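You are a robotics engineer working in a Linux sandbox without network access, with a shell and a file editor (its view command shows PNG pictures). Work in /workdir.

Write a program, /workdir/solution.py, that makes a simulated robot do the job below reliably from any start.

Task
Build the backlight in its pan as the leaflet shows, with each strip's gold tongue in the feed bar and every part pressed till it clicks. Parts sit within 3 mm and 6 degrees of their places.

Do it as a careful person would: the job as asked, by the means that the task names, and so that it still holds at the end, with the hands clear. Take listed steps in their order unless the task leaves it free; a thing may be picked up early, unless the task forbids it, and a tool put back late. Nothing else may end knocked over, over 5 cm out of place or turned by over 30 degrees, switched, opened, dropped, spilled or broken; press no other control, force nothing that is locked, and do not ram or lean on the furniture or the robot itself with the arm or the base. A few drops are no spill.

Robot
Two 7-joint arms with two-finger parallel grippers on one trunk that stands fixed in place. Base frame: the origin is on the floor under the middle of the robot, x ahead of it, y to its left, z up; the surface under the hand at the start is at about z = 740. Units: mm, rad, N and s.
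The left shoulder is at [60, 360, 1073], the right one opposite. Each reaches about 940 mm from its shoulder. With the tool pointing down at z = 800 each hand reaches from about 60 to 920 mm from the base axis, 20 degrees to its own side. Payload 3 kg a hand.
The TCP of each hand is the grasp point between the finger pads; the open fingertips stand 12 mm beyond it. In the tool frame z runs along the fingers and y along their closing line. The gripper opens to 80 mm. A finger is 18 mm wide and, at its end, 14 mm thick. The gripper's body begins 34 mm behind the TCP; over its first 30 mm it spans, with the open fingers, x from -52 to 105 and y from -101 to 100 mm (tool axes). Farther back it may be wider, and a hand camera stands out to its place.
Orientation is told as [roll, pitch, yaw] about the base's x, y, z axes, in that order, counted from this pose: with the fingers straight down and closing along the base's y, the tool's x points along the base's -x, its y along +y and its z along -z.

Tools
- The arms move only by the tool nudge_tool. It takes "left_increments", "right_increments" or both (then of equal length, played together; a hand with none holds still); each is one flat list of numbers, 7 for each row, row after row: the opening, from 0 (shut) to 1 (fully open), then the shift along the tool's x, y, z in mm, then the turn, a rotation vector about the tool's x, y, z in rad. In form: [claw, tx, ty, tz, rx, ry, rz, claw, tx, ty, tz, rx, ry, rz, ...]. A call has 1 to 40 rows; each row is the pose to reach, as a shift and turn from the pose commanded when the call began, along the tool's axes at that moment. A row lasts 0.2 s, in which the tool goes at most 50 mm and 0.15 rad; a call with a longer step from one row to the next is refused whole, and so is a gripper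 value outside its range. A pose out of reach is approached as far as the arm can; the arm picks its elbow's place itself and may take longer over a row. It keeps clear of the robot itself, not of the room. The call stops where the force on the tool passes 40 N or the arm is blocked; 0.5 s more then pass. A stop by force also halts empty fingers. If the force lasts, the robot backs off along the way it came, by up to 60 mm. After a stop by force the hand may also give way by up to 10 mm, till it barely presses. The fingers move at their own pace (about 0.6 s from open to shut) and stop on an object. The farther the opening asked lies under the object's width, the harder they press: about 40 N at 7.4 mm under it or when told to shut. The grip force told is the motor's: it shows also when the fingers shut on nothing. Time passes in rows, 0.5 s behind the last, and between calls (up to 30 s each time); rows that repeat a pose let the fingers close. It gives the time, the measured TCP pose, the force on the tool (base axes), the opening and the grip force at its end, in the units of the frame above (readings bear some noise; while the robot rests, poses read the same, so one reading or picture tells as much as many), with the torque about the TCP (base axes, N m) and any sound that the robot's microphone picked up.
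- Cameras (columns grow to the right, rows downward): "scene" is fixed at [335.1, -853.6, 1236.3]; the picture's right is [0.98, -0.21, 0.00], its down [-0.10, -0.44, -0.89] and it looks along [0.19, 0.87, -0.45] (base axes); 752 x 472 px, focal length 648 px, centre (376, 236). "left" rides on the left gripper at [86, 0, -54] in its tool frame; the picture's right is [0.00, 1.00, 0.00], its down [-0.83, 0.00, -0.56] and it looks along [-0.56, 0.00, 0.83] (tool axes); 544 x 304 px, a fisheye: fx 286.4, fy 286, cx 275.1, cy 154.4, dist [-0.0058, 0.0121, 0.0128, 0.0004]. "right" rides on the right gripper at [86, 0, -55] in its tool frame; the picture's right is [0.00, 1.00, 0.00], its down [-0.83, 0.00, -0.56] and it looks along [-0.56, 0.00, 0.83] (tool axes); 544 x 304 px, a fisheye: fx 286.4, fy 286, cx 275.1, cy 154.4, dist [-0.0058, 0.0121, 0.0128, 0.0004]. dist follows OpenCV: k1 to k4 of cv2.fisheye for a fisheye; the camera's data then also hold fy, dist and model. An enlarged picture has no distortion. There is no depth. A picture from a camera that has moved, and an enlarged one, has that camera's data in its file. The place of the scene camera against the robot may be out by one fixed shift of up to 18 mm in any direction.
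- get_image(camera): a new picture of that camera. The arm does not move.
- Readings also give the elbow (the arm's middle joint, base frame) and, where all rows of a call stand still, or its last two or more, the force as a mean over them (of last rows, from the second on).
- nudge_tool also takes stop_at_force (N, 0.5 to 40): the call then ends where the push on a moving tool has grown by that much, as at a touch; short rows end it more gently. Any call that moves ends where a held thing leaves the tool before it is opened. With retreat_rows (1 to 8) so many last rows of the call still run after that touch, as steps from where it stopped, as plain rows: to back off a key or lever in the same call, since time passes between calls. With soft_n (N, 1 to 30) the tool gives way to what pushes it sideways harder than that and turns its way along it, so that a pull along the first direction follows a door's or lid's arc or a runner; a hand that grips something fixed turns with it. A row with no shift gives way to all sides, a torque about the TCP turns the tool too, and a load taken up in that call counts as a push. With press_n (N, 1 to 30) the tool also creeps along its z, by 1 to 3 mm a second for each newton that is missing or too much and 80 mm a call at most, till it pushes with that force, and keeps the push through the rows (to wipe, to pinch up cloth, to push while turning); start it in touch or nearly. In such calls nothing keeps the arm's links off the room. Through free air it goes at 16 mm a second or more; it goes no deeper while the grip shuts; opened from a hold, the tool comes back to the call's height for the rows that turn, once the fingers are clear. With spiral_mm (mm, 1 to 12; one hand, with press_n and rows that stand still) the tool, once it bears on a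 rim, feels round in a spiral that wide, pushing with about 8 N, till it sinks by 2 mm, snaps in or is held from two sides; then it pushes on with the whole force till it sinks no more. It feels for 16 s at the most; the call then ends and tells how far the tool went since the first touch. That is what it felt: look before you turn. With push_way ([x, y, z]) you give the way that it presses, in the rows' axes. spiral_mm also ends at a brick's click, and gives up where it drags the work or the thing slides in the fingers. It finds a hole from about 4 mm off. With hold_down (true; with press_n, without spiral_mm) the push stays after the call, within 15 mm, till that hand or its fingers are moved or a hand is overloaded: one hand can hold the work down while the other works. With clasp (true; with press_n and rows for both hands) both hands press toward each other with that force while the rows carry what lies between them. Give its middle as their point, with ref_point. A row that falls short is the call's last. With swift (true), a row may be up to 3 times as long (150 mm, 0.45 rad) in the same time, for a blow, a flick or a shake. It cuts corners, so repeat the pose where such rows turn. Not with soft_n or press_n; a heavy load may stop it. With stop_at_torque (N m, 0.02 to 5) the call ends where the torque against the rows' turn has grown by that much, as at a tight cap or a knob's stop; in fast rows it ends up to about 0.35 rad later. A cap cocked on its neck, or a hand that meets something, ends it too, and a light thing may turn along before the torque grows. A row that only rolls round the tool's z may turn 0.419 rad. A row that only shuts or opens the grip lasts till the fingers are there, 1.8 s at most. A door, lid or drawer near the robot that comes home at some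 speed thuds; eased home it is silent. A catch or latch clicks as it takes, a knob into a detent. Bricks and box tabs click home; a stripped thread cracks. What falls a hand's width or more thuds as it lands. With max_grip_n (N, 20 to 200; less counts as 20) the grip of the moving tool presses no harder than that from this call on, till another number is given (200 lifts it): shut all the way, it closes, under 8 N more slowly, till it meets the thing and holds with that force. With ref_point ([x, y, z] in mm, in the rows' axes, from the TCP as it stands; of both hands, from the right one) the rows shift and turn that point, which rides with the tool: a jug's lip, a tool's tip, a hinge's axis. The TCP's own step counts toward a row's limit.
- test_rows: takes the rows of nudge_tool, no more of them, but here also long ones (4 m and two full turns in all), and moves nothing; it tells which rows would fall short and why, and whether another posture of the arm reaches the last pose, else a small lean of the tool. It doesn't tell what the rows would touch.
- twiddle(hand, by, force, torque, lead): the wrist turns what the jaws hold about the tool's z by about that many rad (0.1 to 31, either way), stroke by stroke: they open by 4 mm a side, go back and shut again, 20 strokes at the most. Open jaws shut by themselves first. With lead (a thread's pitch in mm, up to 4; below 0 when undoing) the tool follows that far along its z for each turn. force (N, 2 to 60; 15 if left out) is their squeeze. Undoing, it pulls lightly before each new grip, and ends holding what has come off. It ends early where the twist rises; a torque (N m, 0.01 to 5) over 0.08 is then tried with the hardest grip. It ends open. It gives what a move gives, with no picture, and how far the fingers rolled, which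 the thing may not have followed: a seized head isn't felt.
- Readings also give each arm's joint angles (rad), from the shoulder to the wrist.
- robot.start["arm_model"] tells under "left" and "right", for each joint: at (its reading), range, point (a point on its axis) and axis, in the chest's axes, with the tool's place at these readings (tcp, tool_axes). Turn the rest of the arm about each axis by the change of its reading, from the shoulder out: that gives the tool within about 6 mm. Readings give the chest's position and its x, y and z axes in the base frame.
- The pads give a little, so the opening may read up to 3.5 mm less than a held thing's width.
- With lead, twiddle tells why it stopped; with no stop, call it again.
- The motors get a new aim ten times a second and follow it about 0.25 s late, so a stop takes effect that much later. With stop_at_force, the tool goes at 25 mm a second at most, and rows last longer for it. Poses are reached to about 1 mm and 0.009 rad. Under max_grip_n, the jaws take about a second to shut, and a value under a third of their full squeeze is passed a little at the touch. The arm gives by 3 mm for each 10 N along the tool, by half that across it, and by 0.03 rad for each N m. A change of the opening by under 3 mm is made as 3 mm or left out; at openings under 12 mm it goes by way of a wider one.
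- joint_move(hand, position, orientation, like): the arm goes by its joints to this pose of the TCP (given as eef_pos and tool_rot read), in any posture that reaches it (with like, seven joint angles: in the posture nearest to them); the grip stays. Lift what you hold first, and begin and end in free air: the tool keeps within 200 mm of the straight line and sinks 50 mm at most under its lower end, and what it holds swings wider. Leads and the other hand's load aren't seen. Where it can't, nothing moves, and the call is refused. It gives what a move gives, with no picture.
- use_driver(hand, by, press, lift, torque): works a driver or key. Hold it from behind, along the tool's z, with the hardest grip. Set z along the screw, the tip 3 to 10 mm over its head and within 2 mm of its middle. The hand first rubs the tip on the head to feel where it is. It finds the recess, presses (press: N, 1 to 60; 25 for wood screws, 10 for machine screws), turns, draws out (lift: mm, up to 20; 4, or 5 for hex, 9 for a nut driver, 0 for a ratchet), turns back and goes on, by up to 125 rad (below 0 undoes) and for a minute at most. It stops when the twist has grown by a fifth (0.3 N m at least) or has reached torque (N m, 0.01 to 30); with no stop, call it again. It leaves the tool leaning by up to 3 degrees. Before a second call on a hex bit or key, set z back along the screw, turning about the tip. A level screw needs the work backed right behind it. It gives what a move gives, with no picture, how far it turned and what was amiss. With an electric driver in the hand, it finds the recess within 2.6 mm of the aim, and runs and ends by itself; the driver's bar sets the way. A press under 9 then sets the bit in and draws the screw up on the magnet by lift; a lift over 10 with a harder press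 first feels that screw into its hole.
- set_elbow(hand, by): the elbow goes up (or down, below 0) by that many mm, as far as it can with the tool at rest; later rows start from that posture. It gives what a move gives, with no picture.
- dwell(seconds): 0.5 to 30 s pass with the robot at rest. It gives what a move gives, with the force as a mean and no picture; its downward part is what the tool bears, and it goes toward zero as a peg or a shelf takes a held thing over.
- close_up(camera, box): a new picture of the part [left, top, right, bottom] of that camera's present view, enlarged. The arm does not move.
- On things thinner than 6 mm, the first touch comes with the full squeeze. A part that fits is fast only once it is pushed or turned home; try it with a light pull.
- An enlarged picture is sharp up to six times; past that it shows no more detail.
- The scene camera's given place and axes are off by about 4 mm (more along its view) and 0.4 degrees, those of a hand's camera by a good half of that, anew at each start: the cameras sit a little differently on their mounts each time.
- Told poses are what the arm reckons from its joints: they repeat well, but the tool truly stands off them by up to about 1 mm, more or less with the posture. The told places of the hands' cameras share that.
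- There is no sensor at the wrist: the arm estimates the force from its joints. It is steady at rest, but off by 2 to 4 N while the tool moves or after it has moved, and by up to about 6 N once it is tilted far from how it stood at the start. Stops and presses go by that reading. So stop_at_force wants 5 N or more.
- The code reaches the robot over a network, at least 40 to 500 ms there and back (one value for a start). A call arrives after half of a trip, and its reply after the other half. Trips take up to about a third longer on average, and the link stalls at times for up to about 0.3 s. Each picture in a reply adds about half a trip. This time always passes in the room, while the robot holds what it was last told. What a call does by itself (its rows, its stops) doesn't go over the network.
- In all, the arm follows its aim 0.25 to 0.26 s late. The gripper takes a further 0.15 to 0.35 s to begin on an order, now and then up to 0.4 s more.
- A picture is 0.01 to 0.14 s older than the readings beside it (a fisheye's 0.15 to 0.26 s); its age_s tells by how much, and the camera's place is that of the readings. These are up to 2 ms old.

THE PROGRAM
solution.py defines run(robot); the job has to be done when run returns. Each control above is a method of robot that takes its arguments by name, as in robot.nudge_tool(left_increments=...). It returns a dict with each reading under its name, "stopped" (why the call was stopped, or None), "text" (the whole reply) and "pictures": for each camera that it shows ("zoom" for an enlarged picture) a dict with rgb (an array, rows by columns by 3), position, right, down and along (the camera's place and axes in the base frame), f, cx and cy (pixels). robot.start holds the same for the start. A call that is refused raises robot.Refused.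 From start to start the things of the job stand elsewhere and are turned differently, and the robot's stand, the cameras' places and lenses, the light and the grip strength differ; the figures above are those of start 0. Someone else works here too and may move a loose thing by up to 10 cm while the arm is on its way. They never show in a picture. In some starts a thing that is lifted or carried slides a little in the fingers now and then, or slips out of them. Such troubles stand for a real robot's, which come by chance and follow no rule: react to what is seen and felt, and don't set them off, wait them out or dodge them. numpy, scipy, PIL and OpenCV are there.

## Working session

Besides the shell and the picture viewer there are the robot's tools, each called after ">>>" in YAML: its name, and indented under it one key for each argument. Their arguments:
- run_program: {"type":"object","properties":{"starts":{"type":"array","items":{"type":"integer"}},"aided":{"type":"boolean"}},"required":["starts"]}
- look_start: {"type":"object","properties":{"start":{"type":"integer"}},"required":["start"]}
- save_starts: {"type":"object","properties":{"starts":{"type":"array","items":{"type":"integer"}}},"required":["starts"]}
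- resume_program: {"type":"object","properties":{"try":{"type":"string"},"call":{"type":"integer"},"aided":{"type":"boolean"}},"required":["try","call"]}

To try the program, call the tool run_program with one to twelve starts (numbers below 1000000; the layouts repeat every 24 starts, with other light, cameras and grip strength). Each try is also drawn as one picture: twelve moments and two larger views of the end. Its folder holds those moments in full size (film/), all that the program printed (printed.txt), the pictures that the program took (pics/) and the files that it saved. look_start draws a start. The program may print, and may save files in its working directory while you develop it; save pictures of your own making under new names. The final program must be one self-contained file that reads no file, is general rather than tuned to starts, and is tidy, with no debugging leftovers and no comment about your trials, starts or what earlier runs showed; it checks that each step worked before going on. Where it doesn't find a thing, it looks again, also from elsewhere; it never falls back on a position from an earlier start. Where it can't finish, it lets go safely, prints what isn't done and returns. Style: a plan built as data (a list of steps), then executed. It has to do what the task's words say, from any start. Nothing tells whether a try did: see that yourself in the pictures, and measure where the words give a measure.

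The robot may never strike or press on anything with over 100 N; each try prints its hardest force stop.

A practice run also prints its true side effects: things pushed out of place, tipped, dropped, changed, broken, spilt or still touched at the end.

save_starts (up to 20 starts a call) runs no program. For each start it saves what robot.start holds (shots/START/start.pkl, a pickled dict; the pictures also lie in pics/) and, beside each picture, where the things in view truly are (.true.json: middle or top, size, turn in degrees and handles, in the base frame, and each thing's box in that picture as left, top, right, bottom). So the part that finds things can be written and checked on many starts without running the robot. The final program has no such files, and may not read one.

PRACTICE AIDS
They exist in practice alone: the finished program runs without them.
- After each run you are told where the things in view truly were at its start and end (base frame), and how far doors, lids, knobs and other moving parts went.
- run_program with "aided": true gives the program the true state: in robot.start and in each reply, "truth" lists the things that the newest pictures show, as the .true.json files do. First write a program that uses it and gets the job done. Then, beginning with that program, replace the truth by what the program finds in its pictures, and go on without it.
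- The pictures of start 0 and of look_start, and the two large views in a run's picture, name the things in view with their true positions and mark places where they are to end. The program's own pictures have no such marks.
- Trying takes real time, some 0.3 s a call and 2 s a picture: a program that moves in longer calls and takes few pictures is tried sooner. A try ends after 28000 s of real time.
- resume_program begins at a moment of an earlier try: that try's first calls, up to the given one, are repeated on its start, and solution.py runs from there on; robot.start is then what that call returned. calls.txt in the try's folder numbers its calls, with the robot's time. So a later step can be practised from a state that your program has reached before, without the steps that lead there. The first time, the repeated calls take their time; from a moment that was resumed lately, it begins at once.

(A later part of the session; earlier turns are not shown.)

```bash
cd /workdir && cat src/g_job.py
```

```text
# ---------------------------------------------------------------- the steps

@dataclass(eq=False)
class Step:
    """One part and its seat in the pan's frame, with the marks that the seat shows when empty and when filled."""
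    kind: Kind
    seat: np.ndarray
    empty: list = ()
    filled: list = ()
    aside: tuple = (0, 0, 0)  # how far from the seat the held part has a plain background to be measured against

    def __str__(self):
        return f"{self.kind.name} at ({self.seat[0, 3]:.0f}, {self.seat[1, 3]:.0f}) of the pan"


def strip_step(x):
    seat = frame((x, -2, 11.5), PI / 2)
    leds = replace(LED_DISCS, solids=[apply(seat, disc) for disc in LED_DISCS.solids])
    return Step(STRIP, seat, rib_shape(x), [leds])


PLAN = [Step(BAR, frame((0, 126, 7.9))),
        *(strip_step(x) for x in RIBS),
        *(Step(PIN, frame(socket - (0, 0, 7.2)), socket_shape([socket])) for socket in SOCKETS),
        *(Step(RAIL, frame((0, 151.5 * side, 18)), aside=(0, 20 * side, 0)) for side in (1, -1))]

MEETING = frame((560, 0, 1000))  # where one hand passes a part to the other

# Shifts that are tried in turn when a part does not drop into its seat.
MISSES = ((0, 0), (0.6, 0), (-0.6, 0), (0, 0), (1.2, 0), (-1.2, 0), (0.3, 1.2), (-0.3, -1.2), (2.4, 0), (-2.4, 0))


@dataclass(eq=False)
class Carry:
    """A part on its way: the hand's pose in the part's frame, and the pose that the part is to get."""
    arm: Arm
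    part: Part
    grip: np.ndarray
    goal: np.ndarray

    @property
    def pick(self):
        return self.part.pose @ self.grip

    @property
    def put(self):
        return self.goal @ self.grip

    @property
    def is_held(self):
        return self.part.kind.width - 4 < self.arm.width < span(self.part.kind, self.grip) + 2

    @property
    def load(self):
        """The box round the part in the hand's frame."""
        bulk = apply(inv(self.grip), self.part.kind.bulk)
        return np.c_[bulk.min(0), bulk.max(0)]

    def square_up(self):
        """Notes that the fingers have turned a canted part flat or, as their opening tells, onto its edge."""
        cant = self.part.cant
        turn = frame(roll=(np.copysign(PI / 2, cant) if self.arm.width < 10 else PI * round(cant / PI)) - cant)
        self.part.pose, self.grip = self.part.pose @ turn, inv(turn) @ self.grip
        if self.part.on_edge:
            self.grip[2, 3] = self.arm.width / 2


def by_knob(kind, grip):
    return bool(kind.knobs) and abs(grip[0, 1]) > 0.7


def span(kind, grip):
    """How wide a part is between the fingers."""
    return kind.width + 1 if by_knob(kind, grip) else np.ptp(apply(inv(grip), kind.bulk)[:, 1])


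def grips_of(part):
    """The poses, in the part's frame, in which a hand can take it, with a cost for the less firm ones."""
    if part.fallen:
        return fallen_pin_grips(part)
    if part.on_edge:
        upright = [inv(part.pose) @ levelled(part.pose @ grip) for grip in part.look.grips if (part.pose @ grip)[2, 2] > 0]
        return [(grip, abs(grip[:2, 3]) @ (0.05, 0.5)) for grip in upright]
    pad, side = frame((0, 0, -8)), frame((0, 0, 0.8), roll=-part.cant) @ frame((0, 0, -0.8))
    across = [(side @ raised(grip @ pad @ frame(pitch=lean) @ inv(pad), 4 * abs(lean)),
               norm(grip[:2, 3]) / 20 + (grip - part.kind.grips[0])[2, 3] / 1.5)
              for grip in part.kind.grips for lean in (0, -0.3)]
    return across + [(grip, 5 + abs(grip[:2, 3]) @ (0.05, 0.5)) for grip in part.kind.knobs if not part.overturned]


def fallen_pin_grips(part):
    """Grips with the fingertips just above the ground: leaning ones along the pin, upright ones from all sides."""
    middle = part.pose @ PIN_MIDDLE
    heading = np.arctan2(middle[1, 2], middle[0, 2])
    room = middle[2, 3] - part.bulk[:, 2].min() - 1
    ways = [(yaw, lean, 4.5 * np.sin(2 * lean)) for yaw in (0, PI) for lean in (-0.4, -0.25, 0.4, 0.75, 0.85)]
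    ways += [*itertools.product(ROUND, [0], (0, 4.5, -4.5)), *itertools.product((0, PI), [0], (8.5, -8.5))]
    found = []
    for yaw, lean, x in ways:
        z = (room - (9 - abs(x)) * abs(np.sin(lean))) / np.cos(lean) - FINGERTIP
        found.append((inv(part.pose) @ frame(middle[:3, 3], heading + yaw, lean) @ frame((-x, 0, -z)),
                      4 * abs(np.sin(yaw)) + 4 * abs(np.sin(2 * yaw)) + (x / 5.5) ** 4))
    return found


def seats_for(kind, seat, grip):
    """The poses in which a part fits a seat, if it is held firmly and so that the camera sees enough of the pan."""
    if kind is PIN:
        return [seat @ frame(yaw=-angles(grip)[0])]
    loose = abs(grip[0, 3]) > 84 or by_knob(kind, grip)
    blind = kind is RAIL and grip[2, 2] < 0.99 and abs(grip[0, 3]) < 30
    return [] if loose or blind else [seat @ frame(yaw=turn) for turn in kind.turns]


def lies_in(part, seat):
    """Whether a loose part lies so in a seat that it only needs pressing."""
    offsets = [apply(seat @ frame(yaw=turn), part.kind.bulk) - part.bulk for turn in part.kind.turns]
    return any((abs(offset).max(0) < (1.3, 1.3, part.kind.let_go_between[0])).all() for offset in offsets)


def holder_seats(holders, grip):
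    """Poses of a pin with its stem in a holder; the tilted ones spare the hand some lean and right themselves."""
    yaw, lean, roll = angles(grip)
    tilts = [tilt for tilt in (0.1, 0.25, 0.4) if -0.7 < lean - np.sign(lean) * tilt < 0.8 and abs(roll) < 0.05]
    return [holder @ frame((0, 0, 2.2 - STEM + 5.4 * tilt), turn, -np.sign(lean) * tilt)
            @ frame((0, 0, -2.2), -yaw) for holder in holders for turn in ROUND[::2] for tilt in tilts]


def lying_poses(spots, grip):
    """Poses of a pin laid on spots with the hand square to them, since the fingers square the pin up."""
    rests = [frame((0, 0, height), pitch=tilt) @ inv(PIN_MIDDLE) for tilt, height in PIN_RESTS]
    skews = [wrap(4 * angles(rest @ grip)[0]) / 4 for rest in rests]
    return [spot @ frame(yaw=-skew) @ rest for spot in spots for rest, skew in zip(rests, skews)]


class Job(Bench):
    def __init__(self, robot, plan):
        super().__init__(robot, plan)
        self.carry = None
        self.tried = []

    def choose(self, parts, goals_for, limit=np.inf):
        """The easiest way to take one of the parts and bring it to one of the poses `goals_for(grip)`."""
        def effort(pose):
            failures = sum(norm((pose - other)[:3, 3]) < 10 and norm(turn_of(inv(pose) @ other)) < 0.2
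                           for other in self.tried)
            return 6 * failures + abs(angles(pose)) @ (0.2, 3, 8) + np.array([arm.strain(pose) for arm in self.arms])

        self.unwind()
        options = []
        for part in parts:
            obstacles = self.obstacles(but=part)
            for grip, cost in grips_of(part):
                pick, width = part.pose @ grip, span(part.kind, grip)
                cost += effort(pick) + self.crowding(pick, width + PLAY, obstacles, 0 if part.fallen else PLAY)
                for goal in goals_for(grip) if min(cost) < limit else ():
                    put = raised(goal @ grip, max(part.kind.let_go_between[0], 1.5))
                    costs = cost + effort(put) + self.crowding(put, width, obstacles)
                    tilt = np.arccos(min(goal[2, 2], 1))
                    costs += 8 * tilt + 4 * tilt ** 2 + norm((pick - put)[:3, 3]) / 500
                    options += [(total + 0.3 * (arm is not self.active), Carry(arm, part, grip, goal))
                                for total, arm in zip(costs, self.arms) if total < limit]
        options.sort(key=lambda option: option[0])
        for _ in range(30):
            if not options:
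                break
            cost, carry = options.pop(0)
            self.use(carry.arm)
            LOG("  option", cost, carry.arm.side, carry.grip[[0, 2], 3], *[np.r_[(inv(self.pan) @ p)[:3, 3], angles(p)[:2]] for p in (carry.pick, carry.put)])
            there = [raised(carry.pick, 50), carry.pick]
            if carry.arm.reaches(there + [raised(carry.put, 50), carry.put]):
                return carry
            if not carry.arm.reaches(there):
                options = [(cost, other) for cost, other in options
                           if other.arm is not carry.arm or other.grip is not carry.grip]
        return None

    def inspect_pin(self, pin):
        """Looks at a pin from near and strikes it off if there is none; after the last, less likely places follow."""
        place = (pin.pose @ PIN_MIDDLE)[:3, 3]
        poses = [eye(place + (-12, 0, 135), lean=0.3), eye(place + (-105, 0, 115))]
        arm, stem_up = self.handiest(poses[0]), pin.pose[2, 2] < -0.5
        pin.pose, pin.inspected = read_pin(self.pan, place, [self.near_view(arm, pose, place) for pose in poses]), True
        others = [part for part in self.parts(PIN) if part.inspected and part is not pin]
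        if pin.pose is None or not apart([pin], others + [part for part in self.seated if part.kind is PIN]):
            self.loose.remove(pin)
            if self.maybe_pins and not self.parts(PIN):
                self.loose.append(self.maybe_pins.pop(0))
        elif stem_up and not pin.fallen:  # on its tip, a pin has much the same outline as on its stem
            pin.pose = pin.pose @ PIN_MIDDLE @ frame(pitch=PI) @ inv(PIN_MIDDLE)

    def check_place(self, carry):
        """Sees from just above whether a part is still there and where exactly, unless something hides it."""
        part, kind = carry.part, carry.part.kind
        middle = (part.pose @ PIN_MIDDLE)[:3, 3] if kind is PIN else None
        if kind is PIN:
            sight = facing(middle, apply(carry.arm.pose, CAMERA_AT))
            if clearance(sight, [((-15, 4), (-5, 5), (10, 100))], self.obstacles(but=part)) < 0:
                return
        spread = (1.5, 1.5, 0.6, 0, 0, 0) if kind is PIN else (3, 3, 1, 0.003, 0.005, 0.015)
        pose, share = fit_lying(part.look, part.pose, [carry.arm.look(middle)], spread, (5, 3, 2, 1, 0.6),
                                frame(part.pose[:3, 3]))
        LOG("  pre", six(inv(part.pose) @ pose), share)
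        if share < (0.3 if part.cant else 0.5):
            self.loose.remove(part)
            raise Trouble(f"the {kind.name} is no longer where it was seen")
        part.pose = pose

    def pick_up(self, carry):
        """Feels down round a part with the fingers a little wider than it, grips it and lifts it."""
        arm, part, kind = carry.arm, carry.part, carry.part.kind
        opening = span(kind, carry.grip) + PLAY
        self.hover(arm, carry.pick, 28, opening)
        self.tried.append(carry.pick)
        self.check_place(carry)
        self.maybe_pins = []
        height = arm.lower(carry.pick)
        LOG("  at", six(inv(carry.pick) @ arm.pose))
        if height > 2.5:
            raise Trouble(f"the fingers met something on their way down to the {kind.name}")
        if arm.touches:
            arm.move(raised(arm.aim, 0.7))
        carry.grip = inv(part.pose) @ arm.pose @ frame((0, (inv(arm.pose) @ carry.pick)[1, 3], 0))
        arm.set_fingers(0, gently=part.fallen)
        LOG("  joints", arm.side, arm.joints)
        LOG("  gripped", arm.width, six(inv(carry.pick) @ arm.pose))
        if not (carry.is_held and not part.on_edge or part.cant and carry.is_held_edgewise):
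            arm.set_fingers(opening)
            raise Trouble(f"the fingers did not get hold of the {kind.name}")
        self.carry = carry
        if part.cant and not by_knob(kind, carry.grip):
            carry.square_up()
        arm.move(raised(arm.aim, 25), stride=5, stop_at_force=15)

    def measure_hold(self):
        """Sees how the part sits in the fingers, slid or not; gives the view with the part masked out."""
        carry, arm, kind = self.carry, self.carry.arm, self.carry.part.kind
        if not carry.is_held:
            raise Trouble(f"the {kind.name} has slipped")
        pads, pose = arm.pose @ frame((0, 0, -8)), arm.pose @ inv(carry.grip)
        view = arm.look(pose[:3, 3] if kind is PIN else None, 28)
        shape = kind.held_shape or kind.shape
        if kind is PIN:
            fits = (fit(shape, pose @ frame((0, 0, z)), [view], (0, 0, 1.5, 0, 0, 0), (3, 2, 1)) for z in (0, -3, -6))
        else:
            slides = [frame((x, 0, z), pitch=pitch) for x in (0, 5, -5) for pitch in (0, 0.08, -0.08, 0.2, -0.2)
                      for z in (0, -3, -6)]
            fits = (fit(shape, pads @ slide @ inv(pads) @ pose, [view], (2, 0.3, 2, 0.005, 0.04, 0.015), about=pads)
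                    for slide in slides)
        found, share = best_fit(fits, 0.8 if kind in (BAR, STRIP) else 0.65)
        LOG("  hold", six(inv(arm.pose) @ found @ carry.grip), share)
        if share < (0.25 if kind is PIN else 0.35):
            raise Trouble(f"the {kind.name} is not rightly in the fingers")
        carry.grip = inv(found) @ arm.pose
        view.hide(found, kind.solids)
        return view

    def bring(self, aside=(0, 0, 0)):
        self.use(self.carry.arm)
        self.tried.append(self.carry.put)
        self.hover(self.carry.arm, shifted(self.carry.put, aside), 15, load=[self.carry.load])

    def set_down(self, measure_seat, aside=(0, 0, 0)):
        """Brings the part over its seat, lines it up by sight and lowers it till it is in."""
        carry, arm, kind = self.carry, self.carry.arm, self.carry.part.kind
        lowest, highest = kind.let_go_between
        self.bring(aside)
        over, least = arm.aim, np.inf
        LOG("  joints", arm.side, arm.joints)
        for miss in MISSES:
            seat = measure_seat(self.measure_hold())
            height = arm.lower(seat @ carry.grip @ frame((*miss, 0)), lowest, force=7 if kind is RAIL else 10)
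            LOG("  down", height, six(inv(seat @ carry.grip) @ arm.pose), arm.heard_click)
            if height < highest:
                carry.goal = seat
                return
            arm.move(raised(arm.aim, (over - arm.aim)[2, 3]), over, stride=8, rest=2)
            least = min(least, height)
        if kind is RAIL and least > 7:  # the wall never entered a slot
            self.roll_rail(PI)
            raise Trouble("the end rail lay upside down")
        raise Trouble(f"the {kind.name} does not go into its seat")

    def lay_down(self):
        """Brings the part to its goal, lowers it till it bears, and lets go."""
        self.bring()
        self.carry.arm.lower(self.carry.put, -0.5)
        self.let_go()

    def let_go(self):
        arm, part = self.carry.arm, self.carry.part
        part.pose, self.carry = self.carry.goal, None
        arm.set_fingers(max(part.kind.width, arm.width + 1) + 3)
        arm.move(raised(arm.aim, 24), stride=8)

    def put_back(self):
        """Returns what a hand still holds to where it came from or, if that has failed, lowers it where it is."""
        carry = self.carry
        if carry is not None and carry.arm.holds:
            failed_before, carry.goal = carry.goal is carry.part.pose, carry.part.pose
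            if failed_before:
                carry.arm.feel_down((carry.arm.pose - self.pan)[2, 3], 7, stride=9)
            if failed_before or norm((carry.arm.pose - carry.pick)[:3, 3]) < 5:
                self.let_go()
            else:
                self.lay_down()
        self.carry = None

    def listen(self):
        """Forgets the clicks heard so far."""
        for arm in self.arms:
            arm.heard_click = False

    def press_home(self, part, yaw):
        """Presses on a part with the shut fingertips, harder each time, till its click has been heard."""
        over = frame(apply(part.pose, part.kind.press_at) + (0, 0, 8 + FINGERTIP), yaw)
        arm = self.handiest(over)
        self.travel(arm, raised(over, 12), opening=0)
        for force in (24, 30, 35):
            arm.settle(over, 0.7)
            start = arm.aim
            arm.feel_down(8 + 0.7 * force, force, 0.85)
            height = arm.pose[2, 3] - over[2, 3] + 8
            LOG("  press", force, height, six(inv(over) @ arm.pose)[:2], sum(a.heard_click for a in self.arms), _last[0][arm.side + '_ft_force'])
            arm.move(start, stride=10)
            if abs(height) > 3.5:
                raise Trouble(f"the {part.kind.name} does not lie in its seat")
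            if any(each.heard_click for each in self.arms):
                return
        raise Trouble(f"the {part.kind.name} did not click home")

    def open_spots(self, pin):
        """Poses on the mat, one for each heading, in which a lying pin has room for an upright and a leaning hand."""
        def awkwardness(spot):
            hands = [spot @ frame((2, 0, 16), pitch=lean) for lean in (0, 0.8)]
            gap = norm(obstacles - spot[:3, 3], axis=1).min()
            return (max(self.crowding(hand, 40, obstacles) for hand in hands) + max(30 - gap, 0) / 3
                    + min(max(map(arm.strain, hands)) for arm in self.arms) + norm((spot - pin.pose)[:3, 3]) / 150)

        obstacles = self.obstacles(but=pin)
        best = [min((self.pan @ frame((x, y, 0), heading) for x in (-160, -145, -130) for y in range(-280, 281, 15)),
                    key=awkwardness) for heading in ROUND[::3]]
        LOG("  spots", *[np.r_[(inv(self.pan) @ s)[:2, 3], awkwardness(s)] for s in best])
        return sorted(best, key=awkwardness)[:3]

    def stand_up(self, pins, limit):
        """Brings a fallen pin upright into a holder or, if that costs more than `limit`, lays it out in the open."""
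        def seat_seen(view):
            holder = min(empty, key=lambda pose: norm((pose - carry.goal)[:3, 3]))
            seen, share = fit(HOLDER_SHAPE, holder, [view], (1, 1.5, 1, 0, 0, 0))
            LOG("  holder", six(inv(holder) @ seen)[:3], share, np.arccos(carry.goal[2, 2]))
            if share < 0.3:
                raise Trouble("no holder is to be seen under the pin")
            return seen @ inv(holder) @ carry.goal

        empty = [pose for pose in (self.pan @ frame(top) for top in HOLDERS)
                 if all(norm((part.bulk - pose[:3, 3])[:, :2], axis=1).min() > 12 for part in self.loose)]
        carry = self.choose(pins, functools.partial(holder_seats, empty), limit)
        if carry is not None:
            self.pick_up(carry)
            self.set_down(seat_seen)
            self.let_go()
        else:
            carries = (self.choose([pin], functools.partial(lying_poses, self.open_spots(pin))) for pin in pins)
            carry = next(filter(None, carries), None)
            if carry is None:
                raise Trouble("no hand gets at the fallen pin")
            self.pick_up(carry)
            self.lay_down()
        carry.part.inspected = False

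    def standing_pins(self):
        """The pins that stand, each seen from near. A fallen one is stood up if it lies in the pan or is the last."""
        for limit in (20, 25, TOUCH, TOUCH, TOUCH, TOUCH):
            while unseen := [pin for pin in self.parts(PIN) if not pin.inspected]:
                self.inspect_pin(min(unseen, key=lambda pin: norm((pin.pose - self.active.pose)[:3, 3])))
            due = list(filter(self.over_pan, self.parts(PIN))) or self.parts(PIN)
            standing = [pin for pin in due if not pin.fallen]
            if standing or not due:
                return standing
            self.stand_up(due, limit)
        raise Trouble("the fallen pin does not stay upright")

    def hand_over(self, turn):
        """Holds out a part whose top is turned away from the hand by `turn`; the other hand takes it from its top."""
        given, kind = self.carry, self.carry.part.kind
        giver, taker = sorted(self.arms, key=lambda arm: arm is not given.arm)
        heading = frame(yaw=PI * (given.grip[0, 0] < 0))
        offered = MEETING @ frame(roll=giver.sign * turn / 2) @ heading
        held_at = (heading @ given.grip)[0, 3]
        grip = heading @ frame((held_at - np.copysign(48 if turn == PI else 85, held_at), 0, kind.grips[0][2, 3]))
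        self.travel(giver, offered @ given.grip, load=[given.load])
        ahead = shifted(MEETING, (90, 320 * taker.sign, -20))  # reaching out first keeps the elbow on top
        taker.move(ahead, offered @ raised(grip, 150), offered @ raised(grip, 50), rest=2, opening=kind.width + 20)
        taker.move(giver.pose @ inv(given.grip) @ grip, stride=5, rest=2, stop_at_force=15)
        taker.set_fingers(0)
        LOG("  taken", taker.width, giver.width, six(inv(giver.pose @ inv(given.grip) @ grip) @ taker.pose), giver.joints, taker.joints, _last[0]['left_ft_force'])
        if not kind.width - 4 < taker.width < kind.width + 2:
            taker.set_fingers(kind.width + 20)
            raise Trouble(f"the {kind.name} was not handed over")
        self.carry = replace(given, arm=taker, grip=grip)
        giver.set_fingers(kind.width + 10)
        giver.move(giver.aim @ frame((0, 0, 120)))

    def turn_face_up(self):
        """Passes a bar or strip from hand to hand till it is held from its top."""
        part = self.carry.part
        faces_away = part.on_edge and self.carry.grip[2, 1] * self.carry.arm.sign > 0
        if faces_away:  # the other hand only gets at its back
            self.carry.grip = OVERTURN @ self.carry.grip
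            self.hand_over(PI / 2)
            self.carry.grip = OVERTURN @ self.carry.grip
        self.hand_over(PI if faces_away or part.overturned else PI / 2)

    def lay_out(self):
        """Lays the held part where it is easily taken: a bar or strip across the pan, a rail on the strips' rests."""
        carry = self.carry
        spot = self.pan @ frame({BAR: (0, 38, 11.3), STRIP: (0, 38, 26),
                                 RAIL: (7, 196 * carry.arm.sign, 12)}[carry.part.kind])
        turn = angles(spot @ carry.grip)[0] - carry.arm.easy_yaw(spot)
        carry.goal = spot @ frame(yaw=PI * (np.cos(turn) < 0))
        carry.part.pose = carry.goal.copy()
        self.lay_down()

    def roll_rail(self, turn):
        """Gives the held rail a quarter or half turn about its length and lays it out."""
        carry, axis = self.carry, frame(RAIL_BODY.mean(0))
        roll = -carry.arm.sign * np.sign(carry.grip[0, 0]) * turn
        carry.grip = axis @ frame(roll=roll) @ inv(axis) @ carry.grip
        carry.part.pose = carry.part.pose @ axis @ frame(roll=-roll) @ inv(axis)
        self.hand_over(turn)
        self.lay_out()

    def shove_out(self, rail):
        """Pushes a rail along its length till its end stands out, if no finger fits between it and the pan."""
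        x, y, _ = apply(inv(self.pan) @ rail.pose, RAIL_BODY).T
        if 150 < abs(y).min() < 171 and abs(y).max() < 195 and x.min() < -70:
            start = self.pan @ frame((x.min() - 15, 183 * np.sign(y[0]), 6 + FINGERTIP))
            arm = self.handiest(start)
            self.hover(arm, start, 20, opening=0)
            if arm.lower(start) > 2.5:
                raise Trouble("the fingers met something on their way down before the end rail")
            arm.move(arm.aim @ frame((-59 - x.min(), 0, 0)), stride=5, stop_at_force=10)
            arm.move(raised(arm.aim @ frame((-3, 0, 0)), 30), stride=10)
            raise Trouble("the end rail lay too close to the pan")

    def lay_flat(self, parts):
        """Lays out one of the long parts that are canted, on edge, overturned or hemmed in."""
        def held_out(grip):
            return [MEETING @ inv(grip)]

        if parts[0].kind is RAIL and not self.choose(parts, held_out, TOUCH):
            self.shove_out(parts[0])
        carry = self.choose(parts, held_out)
        if carry is None:
            raise Trouble(f"no hand gets at the {parts[0].kind.name}")
        self.pick_up(carry)
        if carry.part.overturned or carry.part.on_edge:
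            self.turn_face_up()
        self.lay_out()
        return carry.part

    def next_parts(self, kind):
        """The parts to choose from: what lies in the pan or on top of others has to go first."""
        if kind is PIN:
            return self.standing_pins()
        ranks = {part: part.bulk[:, 2].mean() + 12 * self.over_pan(part) for part in self.parts(kind)}
        return [part for part, rank in ranks.items() if rank > max(ranks.values()) - 4]

    def prepare(self, step):
        """How a part gets to the seat of a step; where none lies ready for that, one is first made ready."""
        parts, seats = self.next_parts(step.kind), functools.partial(seats_for, step.kind, self.pan @ step.seat)
        if not parts:
            raise Trouble(f"no {step.kind.name} is to be seen")
        if step.kind is PIN:
            carry = self.choose(parts, seats)
        else:
            carry = (self.choose([part for part in parts if not part.cant], seats, TOUCH)
                     or self.choose([self.lay_flat(parts)], seats))
        if carry is None:
            raise Trouble(f"no hand gets the {step.kind.name} to its seat")
        return carry

    def set_in(self, step):
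        """Fetches a part and leaves it lying in its seat."""
        def seat_seen(view):
            pan = self.refit_pan([view], (1.5, 1.5, 0.4, 0, 0, 0.004), (2.5, 1.5, 1, 0.6), frame(view.hand_pose[:3, 3]))
            return (self.pan if pan is None else pan) @ seat

        carry = self.prepare(step)
        self.pick_up(carry)
        if step.kind is RAIL and carry.arm.width < RAIL.width - 1.4:
            self.roll_rail(PI / 2)
            raise Trouble("the end rail lay on its side")
        seat = inv(self.pan) @ carry.goal
        self.listen()
        self.set_down(seat_seen, step.aside)
        self.let_go()
        return carry.part, angles(carry.put)[0]

    def install(self, step):
        self.listen()
        lying = [part for part in self.parts(step.kind) if lies_in(part, self.pan @ step.seat)]
        part, yaw = (lying[0], 0) if lying else self.set_in(step)
        self.press_home(part, yaw)
        self.loose.remove(part)
        self.done.append(step)
        self.tried = []

    def achieve(self, step):
        """Tries a step till it is done; after a mishap the hand is emptied and the bench looked over anew."""
        for attempt in range(ATTEMPTS):
            try:
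                self.put_back()
                self.get_bearings()
                if attempt or not self.loose:
                    self.survey(max(attempt - 1, 0))
                self.install(step)
                return True
            except self.mishaps as mishap:
                print(f"{step}: {mishap}")
        return False

    def retire(self):
        """Lets go and takes the hands clear."""
        for action in (self.put_back, self.put_back, *[functools.partial(self.use, None)] * 2):
            try:
                action()
            except self.mishaps as mishap:
                print(mishap)
```

```bash
cd /workdir && cat src/e_arm.py src/h_run.py; cat final.sh build.sh
```

```text
# ---------------------------------------------------------------- one arm

UPPER_ARM, FOREARM, WRIST_BESIDE, WRIST_BEHIND = 327, 393, 88, 207
FOLDED = 235  # how near to the shoulder the wrist may come


class Trouble(Exception):
    """Something went wrong that another attempt may mend."""


class Arm:
    """Moves one hand and takes its pictures. `pose` is where it is, `aim` where it is told to be."""

    def __init__(self, robot, side):
        self.robot, self.side, self.sign = robot, side, 1 if side == "left" else -1
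        self.shoulder = np.add(robot.start["chest position"], robot.start["arm_model"][side]["point"][0])
        self.parking, self.parked_joints = frame((340, 480 * self.sign, 1050)), None
        self.heard_click = False
        self.read(robot.start)
        self.aim, self.opening = self.pose, 80
        self.lens = robot.start["pictures"][side]
        camera = np.eye(4)
        camera[:3] = np.column_stack([self.lens[key] for key in ("right", "down", "along", "position")])
        self.mount, self.gain = inv(self.pose) @ camera, np.ones(3)

    def read(self, reply):
        self.pose = frame(reply[self.side + "_eef_pos"], *reply[self.side + "_tool_rot"][::-1])
        self.width = reply[self.side + "_gripper_width"]
        self.holds = self.width > 0.3
        self.touches = bool(reply.get("stopped"))
        self.fell_short = "out of reach" in reply.get("text", "")
        self.joints = np.array(reply[self.side + "_joint angles"])
        self.wound_up = abs(self.joints[:5:2]).max() > 2.2
        self.heard_click |= any(sound in str(reply.get("heard")) for sound in ("snap", "click"))

    def easy_yaw(self, pose):
        """The yaw that has the wrist in the middle of its range."""
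        x, y, _ = pose[:3, 3] - self.shoulder
        return np.arctan2(y, x) - self.sign * PI / 4

    def posture(self, pose):
        """The distance from the shoulder to the wrist and the wrist's bend, with the elbow on top."""
        x, y, z = (self.shoulder - pose[:3, 3]) @ pose[:3, :3]
        out, up = np.hypot(x, y) - WRIST_BESIDE, z - WRIST_BEHIND
        stretch = np.hypot(out, up)
        corner = np.arccos(np.clip((FOREARM ** 2 + stretch ** 2 - UPPER_ARM ** 2) / (2 * FOREARM * stretch), -1, 1))
        return stretch, 1.36 - corner - np.arctan2(up, out)

    def strain(self, pose):
        """A cost that grows as the arm nears full stretch, full fold, the other arm or the end of its wrist's range."""
        (stretch, bend), wrist = self.posture(pose), apply(pose, (0, 0, WRIST_BEHIND))
        across = norm((wrist - self.shoulder * (1, -1, 1))[:2])
        roll = abs(wrap(angles(pose)[0] - self.easy_yaw(pose)))
        excess = [(stretch - 612) / 45, (FOLDED + 15 - stretch) / 22, (-0.35 - bend) / 0.07, (290 - across) / 45,
                  (-self.sign * wrist[1] - 50) / 130, (roll - 2.2) / 0.25]
        return (np.maximum(excess, 0) ** 2).sum()

    def route(self, start, goal):
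        """Poses from one to another, on a line that bends away from the shoulder where the arm would fold up."""
        def unfolded(pose):
            away = (pose[:3, 3] - self.shoulder) * (1, 1, 0)
            return pose if self.posture(pose)[0] > FOLDED else unfolded(shifted(pose, 4 * away / norm(away)))

        return [*map(unfolded, self.way([goal], 40, 0.12, start)[:-1]), goal]

    def way(self, goals, stride=45, turn=0.13, start=None):
        """Poses along straight lines through the goals; the wrist turns within its range."""
        def coordinates(pose):
            yaw, pitch, roll = angles(pose)
            return np.r_[pose[:3, 3], self.easy_yaw(pose) + wrap(yaw - self.easy_yaw(pose)), pitch, roll]

        poses = []
        ends = [coordinates(pose) for pose in (self.aim if start is None else start, *goals)]
        for a, b in zip(ends, ends[1:]):
            count = int(max(norm((b - a)[:3]) / stride, norm((b - a)[3:]) / turn)) + 1
            poses += [frame(c[:3], *c[3:]) for c in np.linspace(a, b, count + 1)[1:]]
        return poses

    def rows(self, poses):
        """The rows for a series of poses; their turns run on past half a turn."""
        numbers, last = [], np.zeros(3)
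        for pose in poses:
            change = inv(self.aim) @ pose
            turn = turn_of(change)
            last = min(turn, turn * (1 - 2 * PI / max(norm(turn), 1e-9)), key=lambda way: norm(way - last))
            numbers += [self.opening / 80, *(change[:3, 3] * (-1, 1, -1)), *(last * (-1, 1, -1))]
        return {self.side + "_increments": [float(number) for number in numbers]}

    def reaches(self, goals):
        return "every row is in reach" in self.robot.test_rows(**self.rows(self.way(goals, 400, 1.0)))["text"]

    def move(self, *goals, stride=45, rest=0, opening=None, **guard):
        self.opening = self.opening if opening is None else opening
        poses, detours = self.way(goals, stride) + [goals[-1]] * rest, 0
        while poses:
            call, poses = poses[:22], poses[22:]
            reply = self.robot.nudge_tool(**self.rows(call), **guard)
            self.read(reply)
            off = inv(call[-1]) @ self.pose
            astray = reply["stopped"] or norm(off[:3, 3]) > 6 or norm(turn_of(off)) > 0.05
            self.aim = self.pose if astray or self.fell_short else call[-1]
            if reply["stopped"]:
                raise Trouble(f"the {self.side} arm was {reply['stopped']}")
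            if astray and poses:
                detours += 1
                if detours > 2:
                    raise Trouble(f"the {self.side} arm does not get to its goal")
                poses = self.way(poses, stride)

    def untangle(self):
        """Gives the parked arm the posture that it had when it was first parked."""
        LOG("  parked", self.side, self.joints)
        if self.parked_joints is None:
            self.parked_joints = self.joints
        elif abs(self.joints - self.parked_joints).max() > 0.7:
            self.read(self.robot.joint_move(hand=self.side, position=self.parking[:3, 3].tolist(),
                                            orientation=[0.0, 0.0, 0.0], like=self.parked_joints.tolist()))
            self.aim = self.parking
            LOG("  untangled", self.joints, six(inv(self.parking) @ self.pose))

    def set_fingers(self, opening, gently=False):
        self.move(self.aim, rest=3, opening=opening, max_grip_n=20 if gently else 200)

    def settle(self, goal, tolerance=0.35):
        """Corrects the aim till the hand really stands at the goal."""
        for _ in range(4):
            error = inv(self.pose) @ goal
            if norm(error[:3, 3] * (1, 1, 0.5)) < tolerance and norm(turn_of(error) * (0.3, 0.5, 1)) < tolerance / 70:
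                return
            self.move(self.aim @ error, stride=5, rest=2, stop_at_force=12)
        if norm((self.pose - goal)[:3, 3]) > 2.5:
            raise Trouble(f"the {self.side} arm does not get to its goal")

    def feel_down(self, depth, force, stride=2.0):
        """Goes down by `depth`, or till the push has grown by `force`."""
        reply = self.robot.nudge_tool(**self.rows(self.way([raised(self.aim, -depth)], stride)), stop_at_force=force)
        self.read(reply)
        self.aim = raised(self.aim, (self.pose - self.aim)[2, 3] if self.touches or self.fell_short else -depth)

    def lower(self, goal, least=0.0, force=7):
        """Lines up over a goal and feels down till `least` above it; gives the height at which the hand stops."""
        for stop in (12, least) if (self.pose - goal)[2, 3] > 19 else (least,):
            height = (self.pose - goal)[2, 3]
            self.settle(raised(goal, height))
            self.feel_down(height - stop, force)
            if self.touches:
                break
        return (self.pose - goal)[2, 3]

    def look(self, at=None, radius=25):
        """A wide view, or one of what lies within `radius` of a point."""
        height, width = self.lens["rgb"].shape[:2]
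        centre, half = np.array([self.lens["cx"], height / 2]), 185
        if at is not None:
            ray = apply(inv(self.pose @ self.mount), at)
            bearing = ray[:2] / norm(ray[:2]) * np.arctan2(norm(ray[:2]), ray[2])
            centre = np.clip((self.lens["cx"], self.lens["cy"]) + self.lens["f"] * bearing, 0, (width, height))
            half = self.lens["f"] * np.arctan(radius / norm(ray))
        frame_box = np.clip([centre - half, centre + half], 0, (width, height)).round().astype(int).ravel().tolist()
        picture = self.robot.close_up(camera=self.side, box=frame_box)["pictures"]["zoom"]
        return View(picture, self.pose, self.mount, self.width, self.gain)


def run(robot):
    job = Job(robot, PLAN)
    undone = list(itertools.dropwhile(job.achieve, PLAN))
    job.retire()
    print("Not done: " + "; ".join(map(str, undone)) if undone else "Every part has clicked home.")
#!/bin/bash
cd /workdir
cat src/[a-y]_*.py | grep -vE '^\s*(LOG|DEBUG)\(' > solution.py
python - <<'P'
import ast,re
s=open('solution.py').read()
s=re.sub(r'\n+(# -{20,})',r'\n\n\n\1',s); s=re.sub(r'\n+def run\(',r'\n\n\ndef run(',s).rstrip()+'\n'
open('solution.py','w').write(s)
t=ast.parse(s)
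for i,l in enumerate(s.split('\n'),1):
    if len(l)>120: print('long',i,len(l),l.strip()[:60])
names={n.name for n in ast.walk(t) if isinstance(n,(ast.FunctionDef,ast.ClassDef))}|{n.id for n in ast.walk(t) if isinstance(n,ast.Name) and isinstance(n.ctx,ast.Store)}|{n.attr for n in ast.walk(t) if isinstance(n,ast.Attribute) and isinstance(n.ctx,ast.Store)}
used={n.id for n in ast.walk(t) if isinstance(n,ast.Name) and isinstance(n.ctx,ast.Load)}|{n.attr for n in ast.walk(t) if isinstance(n,ast.Attribute) and isinstance(n.ctx,ast.Load)}
print('unused',names-used-{'_','run','__init__','__str__'})
for f in ast.walk(t):
    if isinstance(f,ast.FunctionDef):
        st={n.id for n in ast.walk(f) if isinstance(n,ast.Name) and isinstance(n.ctx,ast.Store)}|{a.arg for a in f.args.args}
        ld={n.id for n in ast.walk(f) if isinstance(n,ast.Name) and isinstance(n.ctx,ast.Load)}
        if st-ld-{'_','self'}: print(f.name,st-ld-{'_','self'})
print(len(s.split('\n')),'lines')
P
#!/bin/bash
# ./build.sh [extra.py]  -> development build
cd /workdir; cat src/[a-y]_*.py src/z_dev.py $1 > solution.py; python3 -m py_compile solution.py
```

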